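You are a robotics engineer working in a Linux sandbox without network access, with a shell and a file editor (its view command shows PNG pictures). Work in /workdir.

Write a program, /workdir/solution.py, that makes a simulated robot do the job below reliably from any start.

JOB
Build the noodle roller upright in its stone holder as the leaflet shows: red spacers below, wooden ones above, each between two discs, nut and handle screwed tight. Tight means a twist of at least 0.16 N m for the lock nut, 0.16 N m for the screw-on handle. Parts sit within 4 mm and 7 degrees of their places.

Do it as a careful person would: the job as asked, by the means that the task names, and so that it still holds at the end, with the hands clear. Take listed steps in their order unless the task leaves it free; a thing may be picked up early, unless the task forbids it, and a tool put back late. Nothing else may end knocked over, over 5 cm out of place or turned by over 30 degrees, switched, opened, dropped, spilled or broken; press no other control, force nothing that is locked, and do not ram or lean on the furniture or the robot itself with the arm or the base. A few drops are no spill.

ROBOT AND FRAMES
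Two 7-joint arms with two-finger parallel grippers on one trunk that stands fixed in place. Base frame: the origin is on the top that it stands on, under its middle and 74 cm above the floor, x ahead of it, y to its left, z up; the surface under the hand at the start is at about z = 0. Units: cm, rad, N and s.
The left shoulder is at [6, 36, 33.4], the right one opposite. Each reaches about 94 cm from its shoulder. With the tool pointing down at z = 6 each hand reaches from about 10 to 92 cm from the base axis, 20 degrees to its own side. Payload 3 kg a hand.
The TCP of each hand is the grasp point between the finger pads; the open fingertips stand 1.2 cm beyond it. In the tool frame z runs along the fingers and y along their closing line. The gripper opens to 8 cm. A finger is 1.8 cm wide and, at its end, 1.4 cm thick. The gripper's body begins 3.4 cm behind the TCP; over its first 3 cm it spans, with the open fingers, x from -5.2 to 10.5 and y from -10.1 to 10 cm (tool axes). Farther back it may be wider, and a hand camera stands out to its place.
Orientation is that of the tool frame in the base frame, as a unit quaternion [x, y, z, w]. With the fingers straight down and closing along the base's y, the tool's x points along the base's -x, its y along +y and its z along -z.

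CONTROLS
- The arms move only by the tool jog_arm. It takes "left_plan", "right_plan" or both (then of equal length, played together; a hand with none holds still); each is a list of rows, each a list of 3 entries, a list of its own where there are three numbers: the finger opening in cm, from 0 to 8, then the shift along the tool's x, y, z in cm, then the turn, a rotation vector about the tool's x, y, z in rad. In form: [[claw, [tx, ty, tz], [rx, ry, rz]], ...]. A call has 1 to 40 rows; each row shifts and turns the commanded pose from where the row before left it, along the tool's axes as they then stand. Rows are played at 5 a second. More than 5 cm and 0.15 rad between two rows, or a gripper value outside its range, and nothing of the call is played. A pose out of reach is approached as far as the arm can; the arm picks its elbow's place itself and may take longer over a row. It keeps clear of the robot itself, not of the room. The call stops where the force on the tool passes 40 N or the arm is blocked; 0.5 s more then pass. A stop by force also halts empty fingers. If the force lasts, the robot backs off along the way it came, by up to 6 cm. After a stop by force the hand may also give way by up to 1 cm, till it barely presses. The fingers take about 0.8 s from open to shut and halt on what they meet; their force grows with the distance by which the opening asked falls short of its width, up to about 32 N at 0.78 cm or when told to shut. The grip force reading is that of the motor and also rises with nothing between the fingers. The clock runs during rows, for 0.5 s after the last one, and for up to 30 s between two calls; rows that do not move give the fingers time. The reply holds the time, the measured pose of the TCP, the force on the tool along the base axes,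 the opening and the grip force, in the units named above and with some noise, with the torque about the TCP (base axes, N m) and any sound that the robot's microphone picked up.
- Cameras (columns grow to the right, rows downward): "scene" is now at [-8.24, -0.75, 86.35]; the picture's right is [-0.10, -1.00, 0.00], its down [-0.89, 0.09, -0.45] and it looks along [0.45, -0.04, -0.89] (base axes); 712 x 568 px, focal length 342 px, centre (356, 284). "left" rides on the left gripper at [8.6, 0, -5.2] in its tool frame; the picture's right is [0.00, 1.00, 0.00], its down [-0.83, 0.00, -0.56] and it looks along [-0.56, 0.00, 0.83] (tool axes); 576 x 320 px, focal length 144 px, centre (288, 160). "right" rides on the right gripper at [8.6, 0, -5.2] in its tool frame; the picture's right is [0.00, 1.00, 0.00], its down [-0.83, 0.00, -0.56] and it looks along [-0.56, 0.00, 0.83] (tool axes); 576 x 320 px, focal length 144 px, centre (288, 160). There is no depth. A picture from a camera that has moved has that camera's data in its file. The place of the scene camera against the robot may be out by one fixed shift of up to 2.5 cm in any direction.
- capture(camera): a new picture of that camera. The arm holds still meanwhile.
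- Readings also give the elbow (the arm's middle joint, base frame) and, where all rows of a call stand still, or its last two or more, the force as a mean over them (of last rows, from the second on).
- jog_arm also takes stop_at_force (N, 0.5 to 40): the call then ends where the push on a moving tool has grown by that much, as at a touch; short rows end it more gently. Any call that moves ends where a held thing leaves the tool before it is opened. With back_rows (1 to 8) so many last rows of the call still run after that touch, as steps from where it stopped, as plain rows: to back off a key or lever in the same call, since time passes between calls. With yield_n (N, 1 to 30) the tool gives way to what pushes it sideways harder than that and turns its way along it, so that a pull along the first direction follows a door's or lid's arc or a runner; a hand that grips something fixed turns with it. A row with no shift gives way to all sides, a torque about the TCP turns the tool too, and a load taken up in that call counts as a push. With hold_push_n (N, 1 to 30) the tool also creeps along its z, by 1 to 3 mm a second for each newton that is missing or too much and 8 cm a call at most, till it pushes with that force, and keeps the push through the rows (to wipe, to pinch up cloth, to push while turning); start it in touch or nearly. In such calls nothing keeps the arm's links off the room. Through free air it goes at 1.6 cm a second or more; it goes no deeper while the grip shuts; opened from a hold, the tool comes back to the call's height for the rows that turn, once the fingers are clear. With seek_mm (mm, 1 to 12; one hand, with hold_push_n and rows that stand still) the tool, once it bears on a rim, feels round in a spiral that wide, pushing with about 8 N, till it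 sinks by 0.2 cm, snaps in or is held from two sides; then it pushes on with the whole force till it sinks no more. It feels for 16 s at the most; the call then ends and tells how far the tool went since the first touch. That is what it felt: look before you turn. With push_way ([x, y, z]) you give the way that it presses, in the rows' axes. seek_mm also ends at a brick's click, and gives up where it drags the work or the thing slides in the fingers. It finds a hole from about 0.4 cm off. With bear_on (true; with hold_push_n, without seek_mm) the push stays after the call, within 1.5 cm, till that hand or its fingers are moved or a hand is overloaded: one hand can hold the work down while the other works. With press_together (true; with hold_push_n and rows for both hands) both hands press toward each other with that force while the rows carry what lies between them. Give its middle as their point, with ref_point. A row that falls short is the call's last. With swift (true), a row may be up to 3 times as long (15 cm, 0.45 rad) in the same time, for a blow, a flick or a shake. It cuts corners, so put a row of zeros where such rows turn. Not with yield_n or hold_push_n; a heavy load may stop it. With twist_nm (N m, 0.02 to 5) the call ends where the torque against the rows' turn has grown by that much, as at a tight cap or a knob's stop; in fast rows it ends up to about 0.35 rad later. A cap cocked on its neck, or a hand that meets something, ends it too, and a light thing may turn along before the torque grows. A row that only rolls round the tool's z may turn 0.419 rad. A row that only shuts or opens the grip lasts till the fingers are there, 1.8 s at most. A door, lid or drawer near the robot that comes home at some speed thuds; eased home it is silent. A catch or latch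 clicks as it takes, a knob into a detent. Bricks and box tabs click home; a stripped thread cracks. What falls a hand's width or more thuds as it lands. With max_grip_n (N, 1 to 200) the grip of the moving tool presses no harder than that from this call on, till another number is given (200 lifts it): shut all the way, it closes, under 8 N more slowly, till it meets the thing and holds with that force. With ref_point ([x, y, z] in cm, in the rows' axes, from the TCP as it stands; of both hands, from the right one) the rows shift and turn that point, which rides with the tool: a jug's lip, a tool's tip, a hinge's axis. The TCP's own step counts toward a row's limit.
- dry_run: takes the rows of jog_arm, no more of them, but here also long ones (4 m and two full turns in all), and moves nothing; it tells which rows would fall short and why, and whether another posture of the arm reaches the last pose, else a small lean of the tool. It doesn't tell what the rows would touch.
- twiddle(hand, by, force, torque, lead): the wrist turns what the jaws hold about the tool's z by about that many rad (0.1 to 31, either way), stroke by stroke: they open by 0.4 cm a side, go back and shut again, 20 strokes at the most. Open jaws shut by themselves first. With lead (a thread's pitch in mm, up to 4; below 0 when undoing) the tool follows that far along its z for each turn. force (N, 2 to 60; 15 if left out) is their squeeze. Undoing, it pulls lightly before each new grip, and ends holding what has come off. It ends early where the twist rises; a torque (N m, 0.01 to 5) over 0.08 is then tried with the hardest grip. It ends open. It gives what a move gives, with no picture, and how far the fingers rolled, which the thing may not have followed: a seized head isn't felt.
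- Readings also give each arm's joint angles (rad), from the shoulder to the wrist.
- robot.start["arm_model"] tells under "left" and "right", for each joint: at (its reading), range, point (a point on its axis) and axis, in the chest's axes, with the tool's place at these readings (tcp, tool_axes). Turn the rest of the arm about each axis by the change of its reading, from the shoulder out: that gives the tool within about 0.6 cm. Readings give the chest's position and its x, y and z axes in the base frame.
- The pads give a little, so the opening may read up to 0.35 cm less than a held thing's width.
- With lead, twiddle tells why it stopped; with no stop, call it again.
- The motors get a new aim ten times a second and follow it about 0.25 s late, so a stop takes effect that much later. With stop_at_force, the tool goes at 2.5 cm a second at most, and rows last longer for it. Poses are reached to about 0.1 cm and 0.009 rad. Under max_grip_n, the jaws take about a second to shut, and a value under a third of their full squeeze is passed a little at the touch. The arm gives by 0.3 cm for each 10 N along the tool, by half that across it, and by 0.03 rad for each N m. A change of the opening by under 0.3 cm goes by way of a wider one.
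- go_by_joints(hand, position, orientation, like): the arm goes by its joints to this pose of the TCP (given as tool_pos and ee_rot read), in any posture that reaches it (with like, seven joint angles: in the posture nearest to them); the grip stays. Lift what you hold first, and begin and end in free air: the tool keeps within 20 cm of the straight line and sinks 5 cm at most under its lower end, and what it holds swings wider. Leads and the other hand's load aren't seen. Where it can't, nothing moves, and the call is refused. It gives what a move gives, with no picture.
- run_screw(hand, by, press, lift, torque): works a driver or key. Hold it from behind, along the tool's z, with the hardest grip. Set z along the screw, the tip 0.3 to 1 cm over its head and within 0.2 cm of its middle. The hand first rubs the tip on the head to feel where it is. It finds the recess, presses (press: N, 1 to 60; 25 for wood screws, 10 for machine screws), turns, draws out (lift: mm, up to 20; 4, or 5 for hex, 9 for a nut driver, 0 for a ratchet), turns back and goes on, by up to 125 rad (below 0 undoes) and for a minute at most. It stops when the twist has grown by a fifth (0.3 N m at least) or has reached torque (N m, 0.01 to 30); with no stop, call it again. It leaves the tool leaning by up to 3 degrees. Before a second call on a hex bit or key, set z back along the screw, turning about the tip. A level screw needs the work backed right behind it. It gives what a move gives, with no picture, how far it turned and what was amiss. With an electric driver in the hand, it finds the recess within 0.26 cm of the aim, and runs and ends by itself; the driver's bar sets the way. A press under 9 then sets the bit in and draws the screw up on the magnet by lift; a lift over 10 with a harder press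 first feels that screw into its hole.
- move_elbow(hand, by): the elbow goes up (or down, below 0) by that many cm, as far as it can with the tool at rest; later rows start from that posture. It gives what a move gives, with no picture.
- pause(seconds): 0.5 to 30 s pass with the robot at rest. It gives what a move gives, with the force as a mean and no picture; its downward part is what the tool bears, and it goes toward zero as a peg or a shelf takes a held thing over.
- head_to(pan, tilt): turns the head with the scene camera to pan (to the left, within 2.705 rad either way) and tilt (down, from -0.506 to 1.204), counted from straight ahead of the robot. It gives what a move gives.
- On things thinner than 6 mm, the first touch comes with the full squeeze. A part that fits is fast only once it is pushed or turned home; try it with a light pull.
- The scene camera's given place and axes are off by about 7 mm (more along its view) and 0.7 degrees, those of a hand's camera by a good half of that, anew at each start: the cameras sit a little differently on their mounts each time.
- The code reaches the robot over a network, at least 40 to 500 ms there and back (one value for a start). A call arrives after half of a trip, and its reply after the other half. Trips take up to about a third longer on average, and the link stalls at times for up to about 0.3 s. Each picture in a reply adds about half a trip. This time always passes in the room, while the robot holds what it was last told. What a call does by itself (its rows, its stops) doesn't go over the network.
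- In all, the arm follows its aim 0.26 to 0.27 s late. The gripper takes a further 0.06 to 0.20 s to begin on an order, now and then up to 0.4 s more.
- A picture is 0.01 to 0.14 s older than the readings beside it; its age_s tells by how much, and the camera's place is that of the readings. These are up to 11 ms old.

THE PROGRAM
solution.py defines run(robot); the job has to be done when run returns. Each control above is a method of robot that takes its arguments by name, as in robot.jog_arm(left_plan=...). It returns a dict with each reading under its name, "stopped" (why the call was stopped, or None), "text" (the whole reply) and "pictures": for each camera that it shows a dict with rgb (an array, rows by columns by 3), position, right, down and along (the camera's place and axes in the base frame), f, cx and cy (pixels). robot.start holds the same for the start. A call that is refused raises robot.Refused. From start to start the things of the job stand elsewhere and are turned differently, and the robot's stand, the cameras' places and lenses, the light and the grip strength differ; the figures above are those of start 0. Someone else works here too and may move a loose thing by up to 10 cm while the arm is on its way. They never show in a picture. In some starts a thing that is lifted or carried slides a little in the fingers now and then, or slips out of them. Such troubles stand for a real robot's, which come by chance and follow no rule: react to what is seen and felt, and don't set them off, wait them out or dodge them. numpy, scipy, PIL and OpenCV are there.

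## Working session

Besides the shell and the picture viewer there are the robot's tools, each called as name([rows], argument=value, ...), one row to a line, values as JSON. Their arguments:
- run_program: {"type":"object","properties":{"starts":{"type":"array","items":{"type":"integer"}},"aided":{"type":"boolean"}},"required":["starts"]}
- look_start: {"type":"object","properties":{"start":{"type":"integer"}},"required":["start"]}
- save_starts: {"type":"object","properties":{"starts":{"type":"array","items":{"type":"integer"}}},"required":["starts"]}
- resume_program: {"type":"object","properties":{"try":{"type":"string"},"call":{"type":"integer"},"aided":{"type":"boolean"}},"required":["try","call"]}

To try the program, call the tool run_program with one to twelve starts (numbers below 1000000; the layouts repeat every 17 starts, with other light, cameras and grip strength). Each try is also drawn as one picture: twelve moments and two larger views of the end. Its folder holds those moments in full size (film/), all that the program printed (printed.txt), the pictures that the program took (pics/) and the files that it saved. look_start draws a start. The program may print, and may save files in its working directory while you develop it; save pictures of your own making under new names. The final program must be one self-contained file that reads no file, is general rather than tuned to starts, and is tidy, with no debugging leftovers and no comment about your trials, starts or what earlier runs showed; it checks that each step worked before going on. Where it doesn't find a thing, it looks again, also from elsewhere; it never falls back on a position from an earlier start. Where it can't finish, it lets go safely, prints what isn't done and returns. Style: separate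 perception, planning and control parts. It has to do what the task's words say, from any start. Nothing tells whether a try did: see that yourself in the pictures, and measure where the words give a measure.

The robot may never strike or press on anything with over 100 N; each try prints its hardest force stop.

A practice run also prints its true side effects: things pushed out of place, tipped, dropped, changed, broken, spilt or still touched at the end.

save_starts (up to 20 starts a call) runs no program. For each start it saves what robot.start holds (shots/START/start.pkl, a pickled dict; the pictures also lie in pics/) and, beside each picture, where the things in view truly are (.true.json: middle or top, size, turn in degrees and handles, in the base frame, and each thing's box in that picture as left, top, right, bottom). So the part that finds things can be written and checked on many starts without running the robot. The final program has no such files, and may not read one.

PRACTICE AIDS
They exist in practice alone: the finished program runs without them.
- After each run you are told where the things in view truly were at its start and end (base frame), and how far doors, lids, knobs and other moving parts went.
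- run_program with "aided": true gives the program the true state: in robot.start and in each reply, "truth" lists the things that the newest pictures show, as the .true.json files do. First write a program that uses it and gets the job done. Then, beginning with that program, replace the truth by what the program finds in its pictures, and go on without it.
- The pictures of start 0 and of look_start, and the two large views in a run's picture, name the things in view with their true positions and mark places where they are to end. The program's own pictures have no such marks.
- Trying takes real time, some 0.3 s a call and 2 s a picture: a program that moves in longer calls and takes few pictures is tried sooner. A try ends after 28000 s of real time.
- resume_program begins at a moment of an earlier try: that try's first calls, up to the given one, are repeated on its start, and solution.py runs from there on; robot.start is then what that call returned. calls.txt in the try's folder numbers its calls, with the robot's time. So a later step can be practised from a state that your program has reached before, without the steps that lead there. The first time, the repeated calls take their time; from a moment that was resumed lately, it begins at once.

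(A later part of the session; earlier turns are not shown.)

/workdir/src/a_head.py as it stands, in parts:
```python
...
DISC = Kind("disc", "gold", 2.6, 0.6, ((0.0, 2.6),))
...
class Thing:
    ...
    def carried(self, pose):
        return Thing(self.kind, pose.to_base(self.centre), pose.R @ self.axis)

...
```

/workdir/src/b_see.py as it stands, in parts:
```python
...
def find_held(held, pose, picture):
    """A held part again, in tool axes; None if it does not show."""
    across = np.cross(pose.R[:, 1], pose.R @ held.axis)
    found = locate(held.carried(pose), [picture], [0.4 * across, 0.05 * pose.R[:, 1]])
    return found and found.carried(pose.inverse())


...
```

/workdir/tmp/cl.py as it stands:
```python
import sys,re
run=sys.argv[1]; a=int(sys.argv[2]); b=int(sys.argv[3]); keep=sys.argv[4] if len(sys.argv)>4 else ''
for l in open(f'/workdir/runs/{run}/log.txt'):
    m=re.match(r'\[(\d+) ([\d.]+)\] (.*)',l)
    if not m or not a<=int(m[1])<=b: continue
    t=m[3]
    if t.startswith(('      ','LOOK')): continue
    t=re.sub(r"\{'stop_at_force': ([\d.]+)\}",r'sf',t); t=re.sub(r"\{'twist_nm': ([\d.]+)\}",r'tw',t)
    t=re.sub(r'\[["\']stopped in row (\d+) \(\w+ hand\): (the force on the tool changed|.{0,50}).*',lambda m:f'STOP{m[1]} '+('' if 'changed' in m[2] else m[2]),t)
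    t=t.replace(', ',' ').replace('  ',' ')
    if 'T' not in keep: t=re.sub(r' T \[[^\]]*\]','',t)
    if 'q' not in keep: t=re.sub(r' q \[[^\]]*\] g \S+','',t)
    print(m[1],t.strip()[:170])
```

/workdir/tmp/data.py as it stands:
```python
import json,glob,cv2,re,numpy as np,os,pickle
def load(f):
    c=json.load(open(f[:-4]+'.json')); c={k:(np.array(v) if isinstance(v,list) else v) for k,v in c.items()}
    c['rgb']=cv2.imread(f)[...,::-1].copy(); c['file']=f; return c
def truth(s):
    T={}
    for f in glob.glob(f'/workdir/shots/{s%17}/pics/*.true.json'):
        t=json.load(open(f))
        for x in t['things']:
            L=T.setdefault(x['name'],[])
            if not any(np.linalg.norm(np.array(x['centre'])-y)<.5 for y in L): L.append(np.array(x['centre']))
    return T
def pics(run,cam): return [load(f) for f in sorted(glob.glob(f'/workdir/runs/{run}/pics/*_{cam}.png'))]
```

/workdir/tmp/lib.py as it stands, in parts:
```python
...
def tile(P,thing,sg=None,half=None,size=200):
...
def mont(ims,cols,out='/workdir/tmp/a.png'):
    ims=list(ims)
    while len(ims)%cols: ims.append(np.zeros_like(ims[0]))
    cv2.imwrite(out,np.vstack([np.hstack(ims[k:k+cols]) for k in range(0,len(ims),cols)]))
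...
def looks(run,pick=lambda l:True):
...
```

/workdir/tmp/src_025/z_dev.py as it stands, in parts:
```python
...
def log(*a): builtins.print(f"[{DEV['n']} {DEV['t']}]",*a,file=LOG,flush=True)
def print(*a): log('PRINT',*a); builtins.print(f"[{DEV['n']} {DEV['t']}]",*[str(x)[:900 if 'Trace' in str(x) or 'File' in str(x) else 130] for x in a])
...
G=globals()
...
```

```bash
cd /workdir; python3 tmp/cl.py 027_start110 138 165 T; echo; python3 tmp/cl.py 027_start110 208 226 T; echo; python3 tmp/cl.py 027_start110 392 402 T; echo; python3 tmp/cl.py 027_start100 326 342 T
```

```text
138 REFUSED go_by_joints right [ 54.54 -25.67 26.03] it found no way there; nothing moved
139 r go_  [48.02 -32.0 15.72] F [1.0 -0.8 -0.3] T [-0.02 -0.04 -0.02] w 4.97
140 r go_  [54.52 -25.67 26.04] F [-0.7 -0.4 -0.6] T [0.01 -0.03 0.01] w 4.97
141 r go_  [37.4 -14.39 37.35] F [0.1 0.2 -0.2] T [0.0 0.01 0.0] w 4.99
142 r go_  [35.34 -7.49 31.03] F [0.2 -0.3 -0.1] T [0.0 -0.01 -0.06] w 4.99
143 DRY every row is in reach
143 TRAVEL right 1.6s of 48 cost 0.0 q [ 1.46 -0.5 -0.65 2.53 -0.34 1.05 -1.31]
144 TIP [36.45 -8.45 27.4 ] moved [0.01 0.09 0. ] []
144 HELD disc [0.07 0.  0.13] [-0. -0. -1.] -> [ 0. 0. -0.]
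145 r jog 2 [36.38 -8.3 30.84] F [-0.2 1.0 -0.6] T [0.03 0.0 0.0] w 4.96
146 r jog 10 sf [36.35 -8.36 28.73] F [0.4 -0.1 0.5] T [-0.01 -0.02 0.01] w 4.96
147 r jog 2 [36.46 -8.46 28.72] F [1.2 0.3 -0.1] T [0.02 0.0 0.02] w 4.96
148 r jog 11 sf [36.38 -8.46 26.06] F [-0.4 0.6 -0.5] T [0.02 -0.03 0.02] w 4.96
149 r jog 2 [36.38 -8.46 26.05] F [-1.4 -0.2 -1.5] T [0.0 0.01 0.01] w 5.04
150 r jog 21 sf [36.37 -8.33 25.88] F [-0.1 0.2 0.2] T [0.0 -0.03 0.0] w 4.91
151 r jog 30 sf [36.27 -8.38 23.36] F [0.4 0.3 -0.5] T [0.0 0.0 0.01] w 3.97 STOP7 the held thing left the tool; the commanded pose i
152 r jog 3 [36.3 -8.36 23.35] F [1.6 1.4 -3.6] T [0.13 -0.13 0.06] w 2.76
153 r jog 2 [36.23 -8.34 23.75] F [0.3 0.3 -3.0] T [0.13 -0.09 -0.01] w 2.78
154 r jog 24 sf [36.38 -8.25 23.19] F [1.1 1.2 -1.3] T [0.24 -0.16 0.03] w 2.75 STOP4
155 r jog 2 [36.3 -8.38 23.58] F [1.1 1.2 -5.3] T [0.18 -0.09 0.01] w 2.77
156 r jog 24 sf [36.35 -8.34 23.16] F [0.9 1.9 -2.9] T [0.19 -0.12 0.01] w 2.76 STOP3
157 r jog 2 [36.36 -8.38 23.56] F [0.6 0.3 -2.1] T [0.14 -0.1 -0.02] w 2.74
158 r jog 24 sf [36.26 -8.26 23.15] F [1.1 0.7 -1.8] T [0.18 -0.16 0.06] w 2.72 STOP3
159 r jog 2 [36.3 -8.33 23.51] F [0.5 1.1 -3.9] T [0.13 -0.08 0.02] w 2.75
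160 r jog 3 [36.29 -8.36 23.6] F [0.1 -0.7 -0.7] T [0.0 0.0 -0.02] w 6.75 ['heard: thud']
161 r jog 17 sf [32.38 -4.41 23.54] F [0.5 -0.4 0.4] T [0.03 0.0 -0.01] w 6.75
162 ONTOP disc True
163 r go_  [30.86 -1.18 28.81] F [-0.5 -1.2 -0.2] T [0.01 -0.04 0.05] w 6.75
164 r go_  [37.38 -36.11 42.21] F [-1.0 -0.3 0.3] T [-0.01 0.02 0.0] w 6.75
165 r go_  [42.01 -46.01 32.98] F [0.3 -0.3 -0.3] T [0.05 0.01 0.01] w 6.75
165 TRAVEL right 0.2s of 9 cost 0.0 q [ 0.88 -1.  -0.96 2.54 -0.78 1.41 -1.36]
165 STEP part 4 of the stack (red spacer)

208 r jog 10 sf [36.46 -8.48 28.82] F [-0.1 0.3 -0.1] T [-0.01 0.0 -0.02] w 4.95
209 r jog 2 [36.46 -8.48 28.82] F [0.4 0.5 -0.6] T [-0.02 -0.02 -0.03] w 4.95
210 r jog 2 [36.45 -8.37 28.7] F [-0.8 0.3 -1.1] T [0.0 0.0 0.0] w 4.95
211 r jog 2 [36.45 -8.53 28.77] F [1.3 -0.2 -0.5] T [0.0 -0.01 0.02] w 4.95
212 r jog 11 sf [36.38 -8.47 25.98] F [-0.5 -0.3 -0.2] T [-0.02 -0.01 0.02] w 4.95
213 r jog 2 [36.38 -8.47 25.96] F [-0.7 -0.3 -0.4] T [0.04 0.03 -0.01] w 5.0
214 r jog 21 sf [36.35 -8.35 25.89] F [-0.6 0.1 -0.5] T [0.01 0.02 0.01] w 4.96
215 r jog 26 sf [36.36 -8.41 22.95] F [-0.4 0.0 -3.7] T [0.01 -0.05 -0.01] w 4.26 STOP8 the held thing left the tool; the commanded pose i
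216 r jog 3 [36.4 -8.42 22.97] F [0.6 -0.7 -3.7] T [0.07 -0.09 0.01] w 2.77
217 r jog 2 [36.33 -8.42 23.36] F [0.2 0.2 -4.0] T [0.1 -0.1 -0.01] w 2.77
218 r jog 20 sf [36.38 -8.37 22.23] F [1.3 2.3 -1.9] T [0.11 -0.08 -0.1] w 2.73 STOP5
219 r jog 2 [36.32 -8.46 22.52] F [0.4 1.3 -8.6] T [0.13 -0.09 0.04] w 2.77
220 r jog 18 sf [36.46 -8.33 22.23] F [0.9 1.3 -2.5] T [0.07 -0.05 -0.01] w 2.75 STOP4
221 r jog 2 [36.36 -8.37 22.59] F [0.9 0.7 -4.6] T [0.09 -0.08 0.0] w 2.74
222 r jog 18 sf [36.28 -8.27 22.13] F [1.9 2.3 -4.8] T [0.13 -0.08 0.09] w 2.77 STOP3
223 r jog 2 [36.32 -8.43 22.42] F [0.2 1.8 -8.0] T [0.11 -0.04 -0.06] w 2.76
224 r jog 3 [36.36 -8.38 22.45] F [0.3 0.3 0.8] T [-0.03 -0.03 -0.01] w 6.76 ['heard: thud']
225 r jog 18 sf [32.4 -4.46 22.54] F [-0.5 -0.8 -0.4] T [-0.02 -0.02 0.0] w 6.76
226 ONTOP disc True

392 r jog 10 sf [36.6 -8.58 28.81] F [-0.4 -0.4 -0.2] T [0.0 0.01 0.0] w 4.91
393 r jog 2 [36.47 -8.45 28.89] F [-0.2 -0.4 0.0] T [-0.01 0.02 -0.03] w 4.91
394 r jog 2 [36.55 -8.56 28.78] F [-0.4 0.2 -0.7] T [-0.03 -0.03 0.01] w 4.91
395 r jog 11 sf [36.57 -8.57 26.04] F [-0.5 0.5 -1.4] T [0.04 0.04 0.03] w 4.91
396 r jog 2 [36.57 -8.57 26.02] F [0.7 0.1 -0.2] T [-0.02 0.02 0.0] w 4.98
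397 r jog 21 sf [36.33 -8.45 25.97] F [0.0 0.3 0.0] T [-0.02 -0.03 -0.01] w 4.97
398 r jog 10 sf [36.5 -8.48 23.12] F [0.0 0.2 -4.7] T [0.13 -0.06 0.01] w 4.1 STOP8 the held thing left the tool; the commanded pose i
399 r jog 3 [36.62 -8.39 23.14] F [0.5 -0.3 -0.6] T [0.05 0.02 0.01] w 6.82
400 r jog 18 sf [31.79 -5.74 23.19] F [-0.3 -0.7 -0.2] T [0.01 0.02 0.04] w 6.82
401 ONTOP disc True
402 r go_  [30.4 1.51 34.67] F [1.0 -0.4 0.2] T [0.0 0.0 0.01] w 6.82

326 r jog 10 sf [36.64 -8.49 28.74] F [-0.2 -1.0 -0.9] T [0.0 0.02 0.04] w 4.95
327 r jog 2 [36.52 -8.46 28.73] F [0.6 -0.6 0.7] T [-0.03 0.05 0.01] w 4.95
328 r jog 2 [36.63 -8.34 28.72] F [0.5 -0.8 -0.7] T [-0.01 -0.02 -0.01] w 4.95
329 r jog 2 [36.62 -8.48 28.79] F [-0.2 0.3 -0.5] T [-0.03 0.0 0.02] w 4.95
330 r jog 11 sf [36.63 -8.44 26.02] F [0.0 -0.1 -0.3] T [0.04 0.0 0.0] w 4.95
331 r jog 2 [36.63 -8.44 26.0] F [-0.7 -0.4 -0.7] T [-0.02 0.01 0.0] w 4.98
332 r jog 21 sf [36.48 -8.36 25.96] F [0.2 -0.6 -0.7] T [0.0 -0.03 0.02] w 4.96
333 r jog 16 sf [36.5 -8.45 23.1] F [0.1 -0.1 -4.2] T [0.07 -0.11 0.03] w 4.01 STOP8 the held thing left the tool; the commanded pose i
334 r jog 3 [36.57 -8.46 23.04] F [0.5 -0.4 -4.9] T [0.2 -0.14 0.01] w 2.77
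335 r jog 2 [36.59 -8.36 23.54] F [0.4 -0.1 -4.7] T [0.14 -0.1 -0.04] w 2.79
336 r jog 10 sf [36.6 -8.32 22.4] F [0.5 1.3 -5.4] T [0.14 -0.04 0.01] w 2.78 STOP5
337 r jog 2 [36.61 -8.42 22.74] F [1.1 0.7 -4.1] T [0.11 -0.08 -0.01] w 2.78
338 r jog 9 sf [36.55 -8.39 22.2] F [0.2 1.4 -3.4] T [0.18 -0.08 -0.02] w 2.77 STOP4
339 r jog 2 [36.53 -8.53 22.59] F [0.3 0.6 -4.8] T [0.2 -0.11 -0.04] w 2.77
340 r jog 8 sf [36.53 -8.42 22.09] F [1.5 1.7 -3.1] T [0.17 -0.07 -0.02] w 2.8 STOP3
341 r jog 2 [36.44 -8.4 22.57] F [0.6 -0.2 -5.2] T [0.14 -0.07 0.02] w 2.8
342 r jog 3 [36.46 -8.39 22.59] F [-0.5 -0.2 -0.6] T [-0.02 -0.01 -0.01] w 6.77
```

```bash
cd /workdir; diff <(cat tmp/src_024/c_plan.py tmp/src_024/e_job.py) <(cat src/c_plan.py src/e_job.py) | grep -n -i "disc\|lower\|lowest" | cut -c1-200; cat > tmp/deep.py <<'E'
import re,glob,sys,numpy as np
rows=[]
for f in sorted(glob.glob('/workdir/runs/0[2-9][0-9]_start*/log.txt')):
    if f[14:17] not in sys.argv[1].split(','): continue
    L=[l.rstrip() for l in open(f) if re.match(r'\[\d',l)]
    P=lambda l:np.array(eval(re.search(r'(\[[-\d.]+, [-\d.]+, [-\d.]+\]) F',l)[1])); W=lambda l:float(re.search(r' w (\S+)',l)[1]); G=lambda l:float(re.search(r' g (\S+)',l)[1])
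    for k,l in enumerate(L):
        if "'stop_at_force': 15.0" in l and re.search(r'jog 2[0-9] ',l) and W(L[k-1])>4.5 and 'jog 2 ' in L[k-1] and "12.0" in L[k+1]:
            held=[p for p in L[:k] if 'HELD' in p][-1]; h=re.search(r'HELD disc \[(.*?)\] (\[.*?\])? ?->',held)
            tip=[p for p in L[:k] if 'TIP' in p][-1]; t=np.array(re.search(r'TIP \[(.*?)\]',tip)[1].split(),float)
            c=np.array(h[1].split(),float); ax=np.array(h[2][1:-1].split(),float) if h[2] else np.array([0,0,1.])
            ev='held thing' in L[k+1] or W(L[k+1])<4.5
            rows.append((f[14:].split('/')[0],int(l[1:].split()[0]),ev,c[0],c[2],ax[0],W(L[k-2]),W(L[k-1]),W(l),W(L[k+1]),G(L[k-1]),G(l),*(P(L[k-1])-t)[:2],*(P(l)-P(L[k-1]))))
if len(sys.argv)>2:
    for r in rows:
        if r[2] or sys.argv[2]=='all': print(r[0],r[1],'EV' if r[2] else '  ',' '.join(f'{x:5.2f}' for x in r[3:]))
A=np.array([r[2:] for r in rows],float); ev=A[:,0]>0
print(len(A),'events',ev.sum()); print('hx hz ax w0 w1 w2 w3 g1 g2 ox oy dx dy dz')
for s in (ev,~ev):
    if s.any(): print(np.round(A[s,1:].mean(0),2),'\n  sd',np.round(A[s,1:].std(0),2))
E
python3 tmp/deep.py 023; python3 tmp/deep.py 024; python3 tmp/deep.py 027 all
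```

```text
2:<     if skip and skip.kind is not DISC:
5:>     if skip and (skip.kind is not DISC or skip.centre[2] < BOARD_HEIGHT + 0.15):
13:<     yaw, offset = yaw_along(thing), {DISC: 0.5, HANDLE: 2.0}.get(thing.kind, 0.0)
15:>     yaw, offset = yaw_along(thing), {DISC: 0.2, HANDLE: 2.0}.get(thing.kind, 0.0)
77:<         """Lowers the held part to where it rests in this pose, and leaves it there."""
79:>         """Lowers the held part to where it rests in this pose, and leaves it there. A disc feels for its peg."""
81:>         for offset in TRIALS[1:6] if part.kind is DISC else ():
63 events 3
hx hz ax w0 w1 w2 w3 g1 g2 ox oy dx dy dz
[ 0.    0.67  0.    4.97  5.03  4.93  4.05  9.    6.43  0.   -0.    0.02
  0.55 -0.48] 
  sd [0.01 0.27 0.   0.01 0.01 0.03 0.06 0.22 0.77 0.02 0.05 0.2  0.21 0.21]
[-0.    0.53 -0.    5.01  5.07  5.05  5.05  9.83  8.62  0.    0.01 -0.26
  0.36 -0.39] 
  sd [0.07 0.14 0.09 0.05 0.05 0.06 0.06 1.13 0.96 0.06 0.11 0.22 0.19 0.16]
70 events 4
hx hz ax w0 w1 w2 w3 g1 g2 ox oy dx dy dz
[ 0.02  0.51 -0.04  4.99  5.02  4.99  3.86 10.22  7.6   0.03 -0.04 -0.18
  0.47 -0.42] 
  sd [0.05 0.06 0.07 0.06 0.04 0.04 0.1  1.47 1.02 0.02 0.07 0.11 0.15 0.08]
[ 0.01  0.51 -0.01  5.01  5.06  5.05  5.04  9.49  8.48 -0.02  0.01 -0.17
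  0.37 -0.4 ] 
  sd [0.06 0.07 0.08 0.05 0.06 0.06 0.06 1.03 0.95 0.08 0.08 0.24 0.24 0.12]
027_start100 95     0.01  0.20  0.00  5.07  5.07  5.10  5.10  9.00  9.60  0.07 -0.04 -0.11  0.12 -0.34
027_start100 154     0.05  0.16  0.00  5.07  5.12  5.12  5.12  9.00  8.60 -0.07 -0.03 -0.03  0.08 -0.13
027_start100 214    -0.09  0.22  0.00  5.05  5.15  5.12  5.12  9.30  9.00  0.09 -0.16 -0.16  0.15 -0.10
027_start100 268     0.01  0.11 -0.00  5.06  5.10  5.09  5.09  9.10  9.20  0.00  0.04  0.00  0.05 -0.01
027_start100 332 EV -0.02  0.13  0.00  4.95  4.98  4.96  4.01  8.70  7.10  0.02 -0.03 -0.15  0.08 -0.04
027_start100 400    -0.09  0.31  0.16  5.01  5.03  5.01  4.99  8.90  7.70  0.04 -0.04 -0.26  0.24 -0.15
027_start101 97    -0.03  0.10  0.00  5.03  5.09  5.12  5.12  9.50 10.50  0.11  0.01 -0.03 -0.02  0.06
027_start101 155    -0.00  0.18  0.00  5.03  5.11  5.14  5.14 12.00  8.80 -0.05  0.06 -0.25  0.14 -0.17
027_start101 215     0.03  0.27 -0.00  5.04  5.12  5.14  5.14 11.60  9.00  0.01  0.02 -0.33  0.10 -0.11
027_start101 316    -0.01  0.31  0.16  4.90  4.97  5.00  4.98 11.10  9.70 -0.06  0.05 -0.14  0.14 -0.17
027_start101 409     0.60  0.22 -0.16  5.04  5.12  5.12  5.12 12.10  9.10 -0.22  0.13  0.23 -0.11 -0.87
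027_start101 490     0.64  0.19 -0.16  5.09  5.17  5.17  5.17 12.00  9.20 -0.18  0.02  0.26  0.03 -1.03
027_start102 105    -0.02  0.12 -0.00  4.98  5.03  5.01  4.98  8.20  7.00 -0.25  0.23  0.08 -0.06 -0.39
027_start102 208     0.07  0.23 -0.00  5.03  5.09  5.09  5.09  9.30  8.50  0.02  0.04 -0.04  0.11 -0.24
027_start102 271     0.05  0.24 -0.00  5.00  5.10  5.03  5.01  8.70  7.00 -0.29  0.16  0.14 -0.02 -0.52
027_start102 334    -0.14  0.25  0.16  5.06  5.10  5.10  5.10  8.70  8.10  0.08  0.02 -0.41  0.20 -0.12
027_start102 406 EV  0.35  0.16 -0.16  4.96  5.01  4.94  4.25  8.80  5.80  0.08  0.01 -0.01 -0.19 -0.55
027_start102 480 EV  0.42  0.24 -0.16  4.97  5.03  4.97  4.13  9.10  6.50 -0.18  0.36  0.07 -0.03 -0.77
027_start103 97     0.03  0.11  0.00  5.04  5.04  5.03  5.02  9.90  8.80  0.14 -0.08 -0.12  0.15 -0.20
027_start103 156    -0.01  0.16 -0.00  4.95  4.98  5.01  5.01  9.70  9.00  0.02 -0.04 -0.06  0.13 -0.01
027_start103 215     0.07  0.13 -0.00  5.06  5.09  5.08  5.08 10.30  9.90 -0.11 -0.02  0.01  0.05 -0.01
027_start103 289 EV  0.51  0.19 -0.16  5.03  5.07  4.01  2.95 10.80  5.30  0.26  0.14 -0.13 -0.08 -0.84
027_start103 360    -0.01  0.26  0.16  5.02  5.05  5.02  5.01  9.90  8.90 -0.04  0.05 -0.21  0.17 -0.23
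027_start103 417 EV  0.08  0.27 -0.16  4.98  5.04  4.93  4.13 10.10  7.50 -0.05  0.03 -0.35  0.27 -0.26
027_start104 147    -0.03  0.14 -0.00  4.99  5.07  5.05  5.05  9.50  9.00 -0.03 -0.07 -0.09  0.12 -0.15
027_start104 206     0.01  0.17  0.00  5.01  5.07  5.06  5.03  9.30  8.10 -0.03  0.01  0.05  0.16 -0.11
027_start104 274    -0.07  0.16  0.00  5.01  5.09  5.04  5.04  9.50  8.80 -0.03 -0.10  0.07  0.22 -0.08
027_start104 333    -0.01  0.17 -0.00  5.03  5.08  5.07  5.05  9.40  8.80  0.01 -0.09 -0.05  0.21 -0.07
027_start104 394    -0.05  0.31  0.16  5.02  5.07  5.01  5.01  9.60  8.20 -0.09  0.00 -0.08  0.28 -0.30
027_start104 456     0.03  0.27 -0.16  5.04  5.07  5.06  5.06 10.20  8.50  0.09 -0.04 -0.15  0.20 -0.26
027_start105 99     0.01  0.14 -0.00  5.05  5.12  5.12  5.12 10.60 10.80 -0.30  0.27  0.03 -0.02 -0.31
027_start105 162    -0.04  0.15  0.00  4.96  5.02  5.01  5.01 10.20  9.90  0.02 -0.01 -0.08  0.17 -0.08
027_start105 224     0.07  0.23  0.00  5.07  5.15  5.15  5.15 10.30 10.70 -0.28  0.24  0.09 -0.04 -0.49
027_start105 289    -0.04  0.29 -0.16  5.07  5.12  5.12  5.12 10.70 10.40  0.07 -0.02 -0.15  0.29 -0.22
027_start105 348     0.07  0.25 -0.16  4.89  4.97  4.97  4.96 10.70  7.30 -0.05  0.09 -0.11  0.21 -0.21
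027_start105 408     0.03  0.31 -0.16  4.95  5.01  4.96  4.95 10.80  8.80  0.05  0.04 -0.25  0.45 -0.24
027_start106 139    -0.02  0.16  0.00  5.02  5.07  5.05  5.05  9.30  8.40  0.00  0.02 -0.13  0.14 -0.03
027_start106 203     0.02  0.50  0.00  4.91  4.96  5.00  5.02 11.10 10.80  0.25 -0.30 -0.66  0.69 -0.01
027_start106 256     0.02  0.21 -0.00  5.03  5.07  5.05  5.04  9.20  7.60 -0.09  0.03 -0.12  0.11 -0.09
027_start106 313     0.00  0.13  0.00  5.01  5.03  5.02  5.01 11.60  8.00 -0.03  0.06 -0.13  0.02 -0.13
027_start106 371    -0.01  0.12  0.00  4.92  4.99  5.00  5.00 11.40  9.90 -0.04 -0.03  0.11  0.27 -0.06
027_start106 429    -0.01  0.29  0.16  4.99  5.08  5.02  5.02  9.40  7.80 -0.06  0.09 -0.22  0.09 -0.28
027_start107 101     0.05  0.24 -0.16  5.07  5.12  5.12  5.12  9.20  8.80 -0.09  0.07 -0.14  0.26 -0.21
027_start107 176     0.45  0.23 -0.16  4.93  5.01  5.00  5.00  8.40  9.70  0.04  0.28 -0.02 -0.14 -0.52
027_start107 246    -0.04  0.30 -0.16  4.93  5.00  5.02  5.02  8.60  9.80  0.08 -0.19 -0.37  0.50 -0.35
027_start107 311     0.04  0.31 -0.16  4.94  4.99  5.00  5.00  8.20  8.80  0.02 -0.05 -0.29  0.33 -0.28
027_start107 381     0.26  0.22 -0.16  4.93  4.97  5.04  5.04  8.60  8.60 -0.28  0.09  0.12  0.00 -0.17
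027_start108 90    -0.05  0.24  0.00  4.98  5.00  4.97  4.93  9.70  7.80  0.02 -0.07 -0.27  0.25 -0.25
027_start108 144 EV  0.02  0.10  0.01  4.96  4.98  4.94  4.09 10.20  8.00 -0.12  0.03  0.11  0.07 -0.02
027_start108 204 EV -0.03  0.18 -0.00  4.92  5.00  4.97  4.21  9.40  9.10  0.05 -0.12 -0.02  0.21 -0.02
027_start108 272    -0.04  0.14  0.00  5.05  5.11  5.11  5.11  9.60  9.20  0.15 -0.03  0.04  0.17 -0.09
027_start108 328     0.08  0.17 -0.00  5.06  5.08  5.08  5.08  9.90  9.70  0.06  0.09 -0.07  0.10 -0.22
027_start108 388    -0.04  0.19  0.00  5.09  5.09  5.09  5.09  9.90  9.50  0.08 -0.10 -0.07  0.11 -0.03
027_start109 150    -0.00  0.16  0.00  5.04  5.05  5.06  5.06  9.40  8.50 -0.07  0.00 -0.08  0.21 -0.02
027_start109 206    -0.00  0.24  0.00  5.10  5.12  5.12  5.12 10.00  8.60 -0.01 -0.07 -0.16  0.32 -0.21
027_start109 265     0.00  0.17 -0.00  5.03  5.08  5.00  4.98  9.60  7.60  0.00  0.04  0.04  0.14 -0.12
027_start109 363    -0.02  0.12 -0.00  4.93  5.01  5.02  5.02  9.40  8.20  0.02 -0.08 -0.05  0.16 -0.15
027_start109 423     0.04  0.23 -0.16  4.98  5.04  5.00  5.00  9.10  7.80  0.03 -0.07 -0.16  0.28 -0.20
027_start109 478 EV  0.05  0.34 -0.16  4.99  5.04  4.97  4.18  9.20  7.40 -0.02 -0.07 -0.09  0.22 -0.40
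027_start110 93    -0.05  0.16 -0.00  4.93  5.04  4.95  4.94 10.00  8.00  0.05  0.07 -0.15  0.17 -0.01
027_start110 150 EV  0.07  0.13 -0.00  4.96  5.04  4.91  3.97  9.60  5.80 -0.07 -0.01 -0.01  0.13 -0.17
027_start110 214 EV  0.01  0.16  0.00  4.95  5.00  4.96  4.26  9.50  6.70 -0.05 -0.03 -0.03  0.12 -0.07
027_start110 276    -0.01  0.16  0.00  5.07  5.10  5.09  5.08  9.20  8.40 -0.04  0.00 -0.13  0.07 -0.08
027_start110 336     0.02  0.19  0.00  5.06  5.15  5.09  5.09  9.70  8.50  0.02  0.13 -0.14  0.10 -0.10
027_start110 397 EV -0.02  0.20  0.00  4.91  4.98  4.97  4.10 10.00  7.50  0.09 -0.05 -0.24  0.12 -0.05
027_start111 101    -0.00  0.19 -0.00  5.03  5.06  5.03  5.03  9.60  8.10 -0.10  0.06 -0.06  0.12 -0.03
027_start111 158    -0.02  0.09  0.00  5.00  5.08  5.01  4.98 10.40  7.00 -0.03  0.36  0.07 -0.17 -0.51
027_start111 212     0.04  0.24 -0.00  5.03  5.08  5.03  5.03  9.60  9.10 -0.08  0.01 -0.14  0.28 -0.19
027_start111 268     0.00  0.13 -0.00  4.98  5.03  5.02  4.98  9.90  8.90  0.01  0.06  0.04 -0.01  0.03
027_start111 367     0.02  0.18  0.00  5.02  5.07  5.05  5.01  9.90  7.90 -0.08  0.07 -0.07  0.13 -0.13
027_start111 426    -0.04  0.18  0.00  4.99  5.03  5.02  5.00  9.80  8.40  0.05 -0.03 -0.03  0.15 -0.21
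71 events 11
hx hz ax w0 w1 w2 w3 g1 g2 ox oy dx dy dz
[ 0.13  0.19 -0.07  4.96  5.02  4.87  4.03  9.58  6.97  0.    0.02 -0.08
  0.08 -0.29] 
  sd [0.19 0.07 0.08 0.03 0.03 0.27 0.35 0.61 1.05 0.11 0.12 0.13 0.13 0.29]
[ 0.03  0.2  -0.02  5.01  5.06  5.05  5.05  9.81  8.77 -0.02  0.02 -0.09
  0.15 -0.2 ] 
  sd [0.13 0.07 0.09 0.05 0.05 0.05 0.06 0.92 0.92 0.11 0.11 0.15 0.14 0.19]
```

```bash
cd /workdir; python3 tmp/cl.py 027_start101 378 410; echo;  python3 tmp/cl.py 027_start103 262 292
```

```text
378 r jog 2 [36.1 1.57 28.91] F [-0.3 -1.3 -1.5] w 5.04
379 r jog 11 sf [36.04 1.58 27.94] F [0.3 -0.1 0.2] w 5.04 STOP4
380 r jog 2 [36.03 1.58 28.89] F [0.4 -0.6 -0.1] w 5.04
381 r jog 2 [35.15 1.82 30.99] F [0.3 0.9 -0.5] w 5.04
382 TIP [36.58 1.39 27.4 ] moved [-0.01 -0.04 0. ] []
382 HELD disc [0.6 0.01 0.22] [-0.16 -0.  -0.99] -> [ 0.07 0.01 -0.01]
383 r jog 2 [35.9 1.58 31.07] F [-0.1 -0.4 -0.1] w 5.04
384 r jog 10 sf [35.88 1.57 28.83] F [0.3 0.1 -0.3] w 5.04
385 r jog 2 [35.99 1.58 28.9] F [-0.1 -0.1 -0.4] w 5.04
386 r jog 11 sf [36.0 1.62 27.93] F [-1.3 -0.2 1.6] w 5.04 STOP5
387 r jog 2 [35.97 1.61 28.95] F [-0.4 0.3 -0.7] w 5.04
388 r jog 2 [36.18 1.5 28.92] F [0.0 0.0 0.1] w 5.04
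389 r jog 11 sf [36.28 1.51 27.95] F [0.3 0.0 0.4] w 5.04 STOP4
390 r jog 2 [36.24 1.58 28.79] F [0.1 0.2 0.3] w 5.04
391 r jog 2 [35.8 1.59 28.91] F [0.1 0.6 -0.6] w 5.04
392 r jog 2 [35.68 1.67 28.86] F [-0.3 0.2 -0.4] w 5.04
393 r jog 2 [35.77 1.7 28.97] F [-0.7 -0.5 -0.5] w 5.04
394 r jog 11 sf [35.75 1.71 27.95] F [0.5 -0.2 0.6] w 5.04 STOP5
395 r jog 2 [35.8 1.59 28.75] F [0.3 -0.4 -0.2] w 5.04
396 r jog 2 [35.89 1.48 28.95] F [0.1 -0.7 -0.7] w 5.04
397 r jog 2 [36.0 1.33 28.89] F [1.1 -0.1 -0.2] w 5.04
398 r jog 2 [35.88 1.34 28.99] F [0.1 -0.3 -0.8] w 5.04
399 r jog 11 sf [35.87 1.42 27.94] F [0.2 0.1 0.8] w 5.04 STOP5
400 r jog 2 [35.89 1.39 28.83] F [-0.5 0.0 -0.4] w 5.04
401 r jog 2 [36.05 1.81 28.91] F [-0.1 0.3 0.1] w 5.04
402 r jog 11 sf [36.01 1.82 27.95] F [1.4 1.0 1.1] w 5.04 STOP4
403 r jog 2 [36.14 1.81 28.85] F [0.7 -0.6 -0.6] w 5.04
404 r jog 2 [36.35 1.52 28.92] F [0.1 0.1 -0.2] w 5.04
405 r jog 2 [36.38 1.42 28.91] F [0.3 -1.2 -0.2] w 5.04
406 r jog 2 [36.38 1.42 28.91] F [0.7 0.0 -1.2] w 5.04
407 r jog 11 sf [36.37 1.52 26.18] F [-0.9 -0.1 -1.0] w 5.04
408 r jog 2 [36.36 1.52 26.16] F [0.2 -0.1 -0.8] w 5.12
409 r jog 21 sf [36.59 1.41 25.29] F [-0.6 0.3 0.0] w 5.12
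410 r jog 16 sf [36.65 1.48 18.0] F [-0.1 0.2 5.0] w 5.12

262 r jog 2 [25.6 -44.0 2.47] F [0.1 0.2 -0.4] w 5.08
263 r jog 5 [25.56 -44.07 9.42] F [-0.3 -0.1 -1.3] w 5.08
264 REFUSED go_by_joints right [ 54.28 -29.6  23.92] it found no way there; nothing moved
265 r go_  [45.14 -38.03 14.09] F [-0.1 0.0 -1.4] w 5.08
266 r go_  [54.32 -29.6 23.93] F [0.1 -0.2 -0.3] w 5.08
267 r go_  [37.09 -8.82 35.65] F [0.8 -0.5 0.0] w 5.08
268 r go_  [37.05 -2.48 31.16] F [0.1 0.0 -0.6] w 5.03
269 DRY every row is in reach
269 TRAVEL right 1.8s of 48 cost 0.0 q [ 1.48 -0.4 -0.65 2.51 -0.28 0.82 -0.02]
270 TIP [36.44 -3.39 27.4 ] moved [-0.06 0.01 0. ] []
270 HELD disc [0.08 0.  0.26] [-0.16 -0.  -0.99] -> [ 0.43 0.02 -0.07]
271 r jog 2 [36.67 -2.96 30.99] F [-0.2 0.1 0.1] w 5.03
272 r jog 10 sf [36.68 -3.03 28.88] F [1.3 -0.1 -0.8] w 5.03
273 r jog 11 sf [36.71 -3.05 27.91] F [0.4 -0.2 0.2] w 5.02 STOP5
274 r jog 2 [36.76 -3.08 28.9] F [-1.0 -0.2 -0.7] w 5.02
275 r jog 2 [37.29 -2.24 30.83] F [0.0 0.2 -0.8] w 5.02
276 TIP [36.44 -3.4 27.4 ] moved [-0.03 -0.  0. ] []
276 HELD disc [0.51 0.02 0.19] [-0.16 -0.  -0.99] -> [ 0.04 0.01 -0.01]
277 r jog 2 [36.85 -2.97 30.96] F [0.3 0.1 -0.2] w 5.02
278 r jog 10 sf [36.55 -2.86 28.93] F [-0.3 -0.2 0.0] w 5.02
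279 r jog 2 [36.8 -2.95 28.81] F [0.3 -0.5 0.3] w 5.02
280 r jog 2 [36.68 -3.02 28.89] F [0.1 -0.6 -0.3] w 5.02
281 r jog 2 [36.78 -2.91 28.87] F [-0.2 -0.1 0.1] w 5.02
282 r jog 11 sf [36.8 -2.93 27.85] F [-0.4 -0.4 -0.3] w 5.03 STOP5
283 r jog 2 [36.74 -2.91 28.85] F [-0.4 -0.3 0.0] w 5.03
284 r jog 2 [36.59 -3.1 28.7] F [0.3 -0.4 -0.9] w 5.03
285 r jog 2 [36.69 -3.12 28.93] F [-0.3 0.0 -0.2] w 5.03
286 r jog 2 [36.65 -3.22 28.79] F [0.0 0.1 -0.3] w 5.03
287 r jog 11 sf [36.7 -3.26 26.05] F [-0.4 -0.5 -0.6] w 5.03
288 r jog 2 [36.7 -3.26 26.03] F [-0.4 0.1 -0.3] w 5.07
289 r jog 21 sf [36.57 -3.34 25.19] F [1.3 -0.5 -4.2] w 4.01
290 r jog 22 sf [36.65 -3.28 24.42] F [0.3 0.1 -0.6] w 2.95 STOP3 the held thing left the tool; the commanded pose i
291 r jog 3 [36.61 -3.29 24.42] F [0.1 -0.1 -0.1] w 2.77
292 r jog 2 [36.62 -3.35 24.82] F [-0.5 0.5 -4.4] w 2.76
```

```bash
cd /workdir; cat tmp/rp.py; ls runs/027_start103/pics | head -5; ls runs/027_start103/pics | wc -l; grep -h "HELD disc" runs/027_start1*/log.txt | awk '{print}' | sed 's/.*HELD disc//' | sort -k4 | awk -F'->' '{split($2,a,/[][ ]+/); if (a[2]>0.15||a[2]<-0.15) print}' | head -40
```

```text
from pl import *
import re,itertools
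def state(run,n):
    S=pickle.load(open(f'/workdir/runs/{run}/state{n}.pkl','rb')); un=lambda t: t and Thing(KINDS[t[0]],np.array(t[1]),np.array(t[2]))
    L=Layout(S['leaflet'],un(S['holder']),[un(t) for t in S['loose']],S['tip'],[KINDS[k] for k in S['mounted']])
    if int(run[:3])<23: L.leaflet=pickle.load(open(f"/workdir/tmp/leaf{int(run.split('start')[1])%17}.pkl",'rb'))
    if 'pegs' in S: L.pegs=[Thing(PEG,c) for c in S['pegs']]
    elif n>0:
        L.pegs=[Thing(PEG,np.r_[c[:2],1.2]) for k,c,a in pickle.load(open(f'/workdir/runs/{run}/layout.pkl','rb'))['loose'] if k=='disc']
    K={d:Kinematics(S['start'],d) for d in SIDES}; Q={}
    for l in open(f'/workdir/runs/{run}/log.txt'):
        m=re.match(r'\[(\d+) .*?\]\s+([lr]) (go_|jog).* q \[([^\]]*)\]',l)
        if m and int(m[1])<=n: Q['left' if m[2]=='l' else 'right']=np.array(m[4].split(),float)
    return L,K,Q
rng=np.random.default_rng(1)
def planner(L,K,Q,d,w):
    o=SIDES[d=='left']; c,r=K[o].balls(Q[o][None],hand_balls(8.))
    return Planner(K[d],room_of(L),hand_balls(w),(c[0],r),rng)
def report(L,K,Q,kind,moves=None):
    moves=grasp_moves(L,L.parts(kind)) if moves is None else moves
    print(kind.name,[t.centre for t in L.loose if t.kind is kind],'tip',L.tip,'leaflet',L.leaflet[1],'moves',len(moves),sorted(round(m.cost,1) for m in moves)[:8])
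    for d in SIDES:
        P=planner(L,K,Q,d,opening_for(kind)); t=time.time(); R=list(itertools.islice(P.ranked(moves,Q[d]),8))
        ok=[bool(P.path(Q[d],q,5.) or P.path(Q[d],q,2.5)) for m,q in R[:12]]
        print('  ',d,'ranked',len(R),'paths',np.array(ok,int),round(time.time()-t,1))
        for m,q in R[:3]: print('      ',round(m.cost,1),'lean',round(m.goal.R[2,0],2),'rise',round(m.entry.p[2]-m.goal.p[2]),np.ravel(P.gaps(q[None])),q)
if __name__=='__main__':
    for run,step,kind in (('020_start6','screwing the lock',NUT),('020_start10','part 12',WOOD),('020_start11','part 12',WOOD),('020_start5','part 13',DISC)):
        n=[int(l[1:].split()[0]) for l in open(f'/workdir/runs/{run}/log.txt') if 'STEP '+step in l][0]
        print(run,n); report(*state(run,n),kind)
000_left.json
000_left.png
000_right.json
000_right.png
000_scene.json
166
 [ 0.46 -0.    0.16] [-0.31  0.   -0.95] -> [ 0.16 -0.   -0.05] 
 [ 0.04 -0.    0.23] [-0.16 -0.   -0.99] -> [ 0.21 -0.   -0.03] 
 [ 0.05 -0.    0.24] [-0.  0. -1.] -> [ 0.33  0.01 -0.  ] 
 [ 0.07 -0.    0.25] [-0.16  0.   -0.99] -> [ 0.29 -0.01 -0.05] 
 [ 0.08 -0.    0.27] [-0.16  0.   -0.99] -> [ 0.27  0.01 -0.04] 
 [ 0.04 -0.    0.31] [-0.16  0.   -0.99] -> [ 0.56  0.01 -0.09] 
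 [ 0.  -0.   0.2] [-0. -0. -1.] -> [ 0.18  0.01 -0.  ] 
 [-0.02  0.    0.13] [ 0.  0. -1.] -> [ 0.22 -0.02  0.  ] 
 [0.02 0.   0.19] [ 0.  0. -1.] -> [ 0.23 -0.01  0.  ] 
 [-0.04 -0.    0.19] [ 0.  0. -1.] -> [0.16 0.01 0.  ] 
 [-0.   -0.    0.18] [ 0.  0. -1.] -> [0.18 0.02 0.  ] 
 [-0.01 -0.    0.17] [ 0.  0. -1.] -> [0.2  0.01 0.  ] 
 [0.02 0.   0.18] [ 0.  0. -1.] -> [0.3  0.01 0.  ] 
 [-0.02  0.    0.09] [ 0.  0. -1.] -> [0.35 0.   0.  ] 
 [-0.02 -0.    0.16] [ 0. -0. -1.] -> [ 0.16 -0.01  0.  ] 
 [-0.   -0.    0.24] [ 0. -0. -1.] -> [ 0.18 -0.01  0.  ] 
 [0.07 0.   0.23] [ 0. -0. -1.] -> [ 0.33 -0.01  0.  ] 
 [-0.04  0.    0.18] [ 0. -0. -1.] -> [0.23 0.01 0.  ] 
 [-0.01 -0.    0.31] [ 0.16  0.   -0.99] -> [0.2  0.02 0.03] 
 [-0.   -0.    0.19] [-0.  0. -1.] -> [ 0.23  0.   -0.  ] 
 [-0.02 -0.    0.12] [-0.  0. -1.] -> [ 0.23  0.   -0.  ] 
 [0.01 0.   0.11] [-0.  0. -1.] -> [ 0.23 -0.02 -0.  ] 
 [0.01 0.   0.14] [-0.  0. -1.] -> [ 0.32 -0.01 -0.  ] 
 [-0.02 -0.    0.12] [-0.  0. -1.] -> [ 0.38  0.01 -0.  ] 
 [-0.05 -0.    0.16] [-0. -0. -1.] -> [ 0.18  0.02 -0.  ] 
 [-0.04  0.    0.27] [-0.16  0.   -0.99] -> [ 0.3  -0.   -0.05] 
 [0.12 0.   0.29] [-0.16  0.   -0.99] -> [ 0.31  0.01 -0.05] 
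 [0.02 0.   0.21] [-0.16  0.   -0.99] -> [ 0.33  0.01 -0.05] 
 [0.03 0.   0.31] [-0.16 -0.   -0.99] -> [ 0.21 -0.01 -0.04] 
 [-0.04  0.    0.29] [-0.16 -0.   -0.99] -> [ 0.22 -0.01 -0.04] 
 [0.04 0.   0.27] [-0.16 -0.   -0.99] -> [ 0.28  0.02 -0.04] 
 [0.13 0.   0.28] [-0.16 -0.   -0.99] -> [ 0.32 -0.02 -0.05] 
 [0.08 0.   0.26] [-0.16 -0.   -0.99] -> [ 0.43  0.02 -0.07] 
 [0.04 0.   0.29] [-0.16 -0.   -0.99] -> [ 0.6   0.01 -0.1 ] 
 [0.1  0.   0.28] [-0.31 -0.   -0.95] -> [ 0.36 -0.   -0.12] 
 [0.22 0.   0.38] [-0.46  0.   -0.89] -> [ 0.38 -0.01 -0.2 ] 
 [0.02 0.   0.5 ] [ 0.  0. -1.] -> [-0.4  -0.01 -0.  ] 
 [-0.03  0.    0.1 ] [ 0.  0. -1.] -> [0.24 0.01 0.  ] 
 [-0.04 -0.    0.3 ] [-0.16 -0.   -0.99] -> [ 0.24 -0.01 -0.04] 
```

```bash
cd /workdir; cat tmp/pl.py; grep -l "looks.pkl" tmp/*.py | head -20; ls runs/027_start103/pics | sed -n 7,14p
```

```text
from lib import *
def start(s): return pickle.load(open(f'/workdir/shots/{s}/start.pkl','rb'))
def tj(s):
    T={}
    for f in glob.glob(f'/workdir/shots/{s%17}/pics/*.true.json'):
        for x in json.load(open(f))['things']:
            L=T.setdefault(x['name'],[])
            if not any(np.linalg.norm(np.array(x['centre'])-y['centre'])<.5 for y in L): L.append(x)
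    return T
if 0:
    for s in range(17):
        T=tj(s); print(s,{k:len(v) for k,v in T.items()})
        for k in T:
            if 'spindle' in k or 'leaflet' in k or 'holder' in k: print('    ',k,{a:b for a,b in T[k][0].items() if a not in('name','box')})
HOLD={1:(36.5,-3.5),3:(36.5,-13.5),4:(36.5,-8.5),9:(36.5,-3.5),10:(36.5,-8.5),11:(36.5,-13.5),16:(36.5,-3.5)}
QR={"left":np.array([-0.05,-0.59,0.04,2.64,0.03,1.09,-1.94]),"right":np.array([0.88,-1.01,-0.96,2.54,-0.78,1.41,-1.36])}
def layout_of(s):
    f=f'/workdir/tmp/lay{s}.pkl'
    if not os.path.exists(f):
        st=start(s); K={d:Kinematics(st,d) for d in SIDES}
        B=[K[d].balls(np.array([st[d+'_joint angles']]),hand_balls(8.)) for d in SIDES]
        balls=(np.vstack([b[0][0] for b in B]),np.concatenate([b[1] for b in B]))
        Ps=[Picture(st['pictures'][d],np.zeros(6),balls) for d in SIDES]
        leaf=find_leaflet(Ps); h=leaf and find_grey(HOLDER,Ps,[leaf])
        pickle.dump((leaf,h and h.centre),open(f,'wb'))
    _,h=pickle.load(open(f,'rb')); leaf=pickle.load(open(f'/workdir/tmp/leaf{s}.pkl','rb')); T=tj(s)
    L=Layout(leaflet=leaf,holder=h is not None and Thing(HOLDER,h))
    if s in HOLD: L.holder=Thing(HOLDER,np.r_[HOLD[s],2.5])
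    L.loose=[t for t in things(s) if t.kind is not HOLDER]
    x=T['roller spindle'][0]; 
    L.loose.append(Thing(SPINDLE,np.array(x['centre']),unit(heading(np.radians(x['yaw']+103))+SPINDLE_SLOPE*UP)))
    return L
tmp/h2.py
tmp/lib.py
tmp/q11.py
tmp/q2.py
tmp/s1.py
010_scene.json
010_scene.png
011_left.json
011_left.png
012_right.json
012_right.png
017_left.json
017_left.png
```

```bash
cd /workdir; cat tmp/lib.py; cat tmp/h2.py | head -40
```

```text
import sys,os,time; sys.path.insert(0,'/workdir/tmp')
from data import *
for f in ('a_head','b_see','c_plan'): exec(compile(open(f'/workdir/src/{f}.py').read(),f,'exec'))
np.set_printoptions(suppress=True,linewidth=200,precision=2)
CAM=Pose(np.array([8.6,0,-5.2]),np.array([[0,1,0],[-.83,0,-.56],[-.56,0,.83]]).T)
CAM.R=Rotation.from_matrix(CAM.R).as_matrix()
def tool_of(c):
    R=np.array([c['right'],c['down'],c['along']]).T@CAM.R.T
    return Pose(c['position']-R@CAM.p,R)
def mk(c,mount,opening=8):
    T=tool_of(c); b=hand_balls(opening)
    P=Picture(c,mount,(T.to_base(b[:,:3]),b[:,3])); P.file=c['file']; P.tool=T; P.raw=c['rgb']; return P
KN={'fluted disc':DISC,'short spacer':RED,'long spacer':WOOD,'lock nut':NUT,'screw-on handle':HANDLE,'stone holder':HOLDER}
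ZC={DISC:2.2,RED:.625,WOOD:1.25,NUT:.55,HANDLE:4,HOLDER:2.5}
def things(s):
    return [Thing(KN[k],np.array([c[0],c[1],ZC[KN[k]]])) for k,L in truth(s).items() if k in KN for c in L]
def tile(P,thing,sg=None,half=None,size=200):
    px,n,rim=outline(P,thing); c=P.project(thing.centre)
    sh=0 if sg is None else sg.pixel-c
    half=half or max(np.abs(px-c).max()*1.4,10); k=size/2/half
    M=np.array([[k,0,size/2-k*c[0]],[0,k,size/2-k*c[1]]])
    im=cv2.warpAffine(np.ascontiguousarray(P.raw[...,::-1]),M,(size,size),flags=cv2.INTER_CUBIC)
    im=np.clip(im*1.3,0,255).astype('u1')
    for p in px+sh: cv2.circle(im,tuple((M@np.r_[p,1]).round().astype(int).tolist()),1,(255,0,255),-1) if 0 else im.__setitem__(tuple(np.clip((M@np.r_[p,1]).round().astype(int),0,size-1)[::-1]),(255,0,255))
    cv2.putText(im,os.path.basename(P.file)[:-4]+('' if sg is None else f' {sg.support:.2f}'),(2,12),0,.4,(0,255,255))
    return im
def mont(ims,cols,out='/workdir/tmp/a.png'):
    ims=list(ims)
    while len(ims)%cols: ims.append(np.zeros_like(ims[0]))
    cv2.imwrite(out,np.vstack([np.hstack(ims[k:k+cols]) for k in range(0,len(ims),cols)]))
KINDS={k.name:k for k in (DISC,RED,WOOD,NUT,HANDLE,SPINDLE,HOLDER)}
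def looks(run,pick=lambda l:True):
    L=pickle.load(open(f'/workdir/runs/{run}/looks.pkl','rb')); last={l['side']:l['mount'] for l in L}
    fs=sorted(f for f in glob.glob(f'/workdir/runs/{run}/pics/*.png') if not os.path.basename(f).startswith('000') and 'scene' not in os.path.basename(f)); out=[]
    fs.sort(key=lambda f:int(os.path.basename(f).split('_')[0]))
    for l,f in zip(L,fs):
        l['pose']=Pose(*l['pose']); l['held']=l['held'] and Thing(KINDS[l['held'][0]],*l['held'][1:])
        if not pick(l): continue
        assert l['side'] in f,(f,l['side'])
        c=load(f); P=Picture(c,last[l['side']],l['balls']); P.file=f; P.raw=c['rgb']; P.l=l; P.run=run; out.append(P)
    return out
def true(P,name): return [x for x in P.l['truth'] if x['name']==name]
from lib import *
NAMES={DISC:'fluted disc',RED:'short spacer',WOOD:'long spacer',NUT:'lock nut',HANDLE:'screw-on handle',SPINDLE:'roller spindle'}
for run in sorted(glob.glob('/workdir/runs/020_*'))+sorted(glob.glob('/workdir/runs/01[78]_*')):
    if not os.path.exists(run+'/looks.pkl'): continue
    L=pickle.load(open(run+'/looks.pkl','rb')); n=0; out=[]
    for l in L:
        if not l.get('held') or l['held'][0]=='spindle': continue
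        k=KINDS[l['held'][0]]; pose=Pose(*l['pose']); c=[x for x in l['truth'] if x['name']==NAMES[k]]
        if not c: continue
        x=min(c,key=lambda x:np.linalg.norm(pose.p-x['centre'])); t=pose.to_tool(np.array(x['centre'])); d=t-l['held'][1]; n+=1
        if np.abs(d).max()>.3 or 4<x['tilt']<176 and 0: out.append(f"{l['n']} {k.name[:4]} at {t} d {d} tilt {x['tilt']}")
    print(os.path.basename(run),n); [print('    ',o) for o in out]
```

```bash
cd /workdir/tmp; cat > h5.py <<'E'
from lib import *
ims=[]
for run,ns in (('027_start103',(270,)),('027_start101',(376,382)),('027_start102',None),('027_start106',None)):
    for P in looks(run,lambda l:l['held'] and l['held'].kind is DISC and (ns is None or l['n'] in ns or abs(l['n']-ns[0])<3))[:4]:
        t=P.l['held'].carried(P.l['pose']); f=find_held(P.l['held'],P.l['pose'],P)
        print(run,P.l['n'],P.l['held'].centre,P.l['held'].axis,f and f.centre-P.l['held'].centre)
        ims.append(tile(P,t,size=320))
mont(ims[:12],4)
E
python3 h5.py
```

```text
027_start103 270 [0.08 0.   0.26] [-0.16 -0.   -0.99] [ 0.43  0.02 -0.07]
027_start101 382 [0.6  0.01 0.22] [-0.16 -0.   -0.99] [ 0.07  0.01 -0.01]
027_start102 100 [-0.02 -0.    0.12] [-0.  0. -1.] [ 0.38  0.01 -0.  ]
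027_start102 201 [0.07 0.   0.23] [-0. -0. -1.] [ 0.07 -0.01 -0.  ]
027_start102 263 [ 0.05 -0.    0.24] [-0.  0. -1.] [ 0.33  0.01 -0.  ]
027_start102 326 [-0.14  0.    0.25] [ 0.16 -0.   -0.99] [ 0.13 -0.    0.02]
027_start106 134 [-0.02 -0.    0.16] [ 0. -0. -1.] [ 0.16 -0.01  0.  ]
027_start106 192 [0.02 0.   0.19] [ 0.  0. -1.] [ 0.23 -0.01  0.  ]
027_start106 198 [0.02 0.   0.5 ] [ 0.  0. -1.] [-0.4  -0.01 -0.  ]
027_start106 251 [0.02 0.   0.21] [-0.  0. -1.] [ 0.   -0.01 -0.  ]
```

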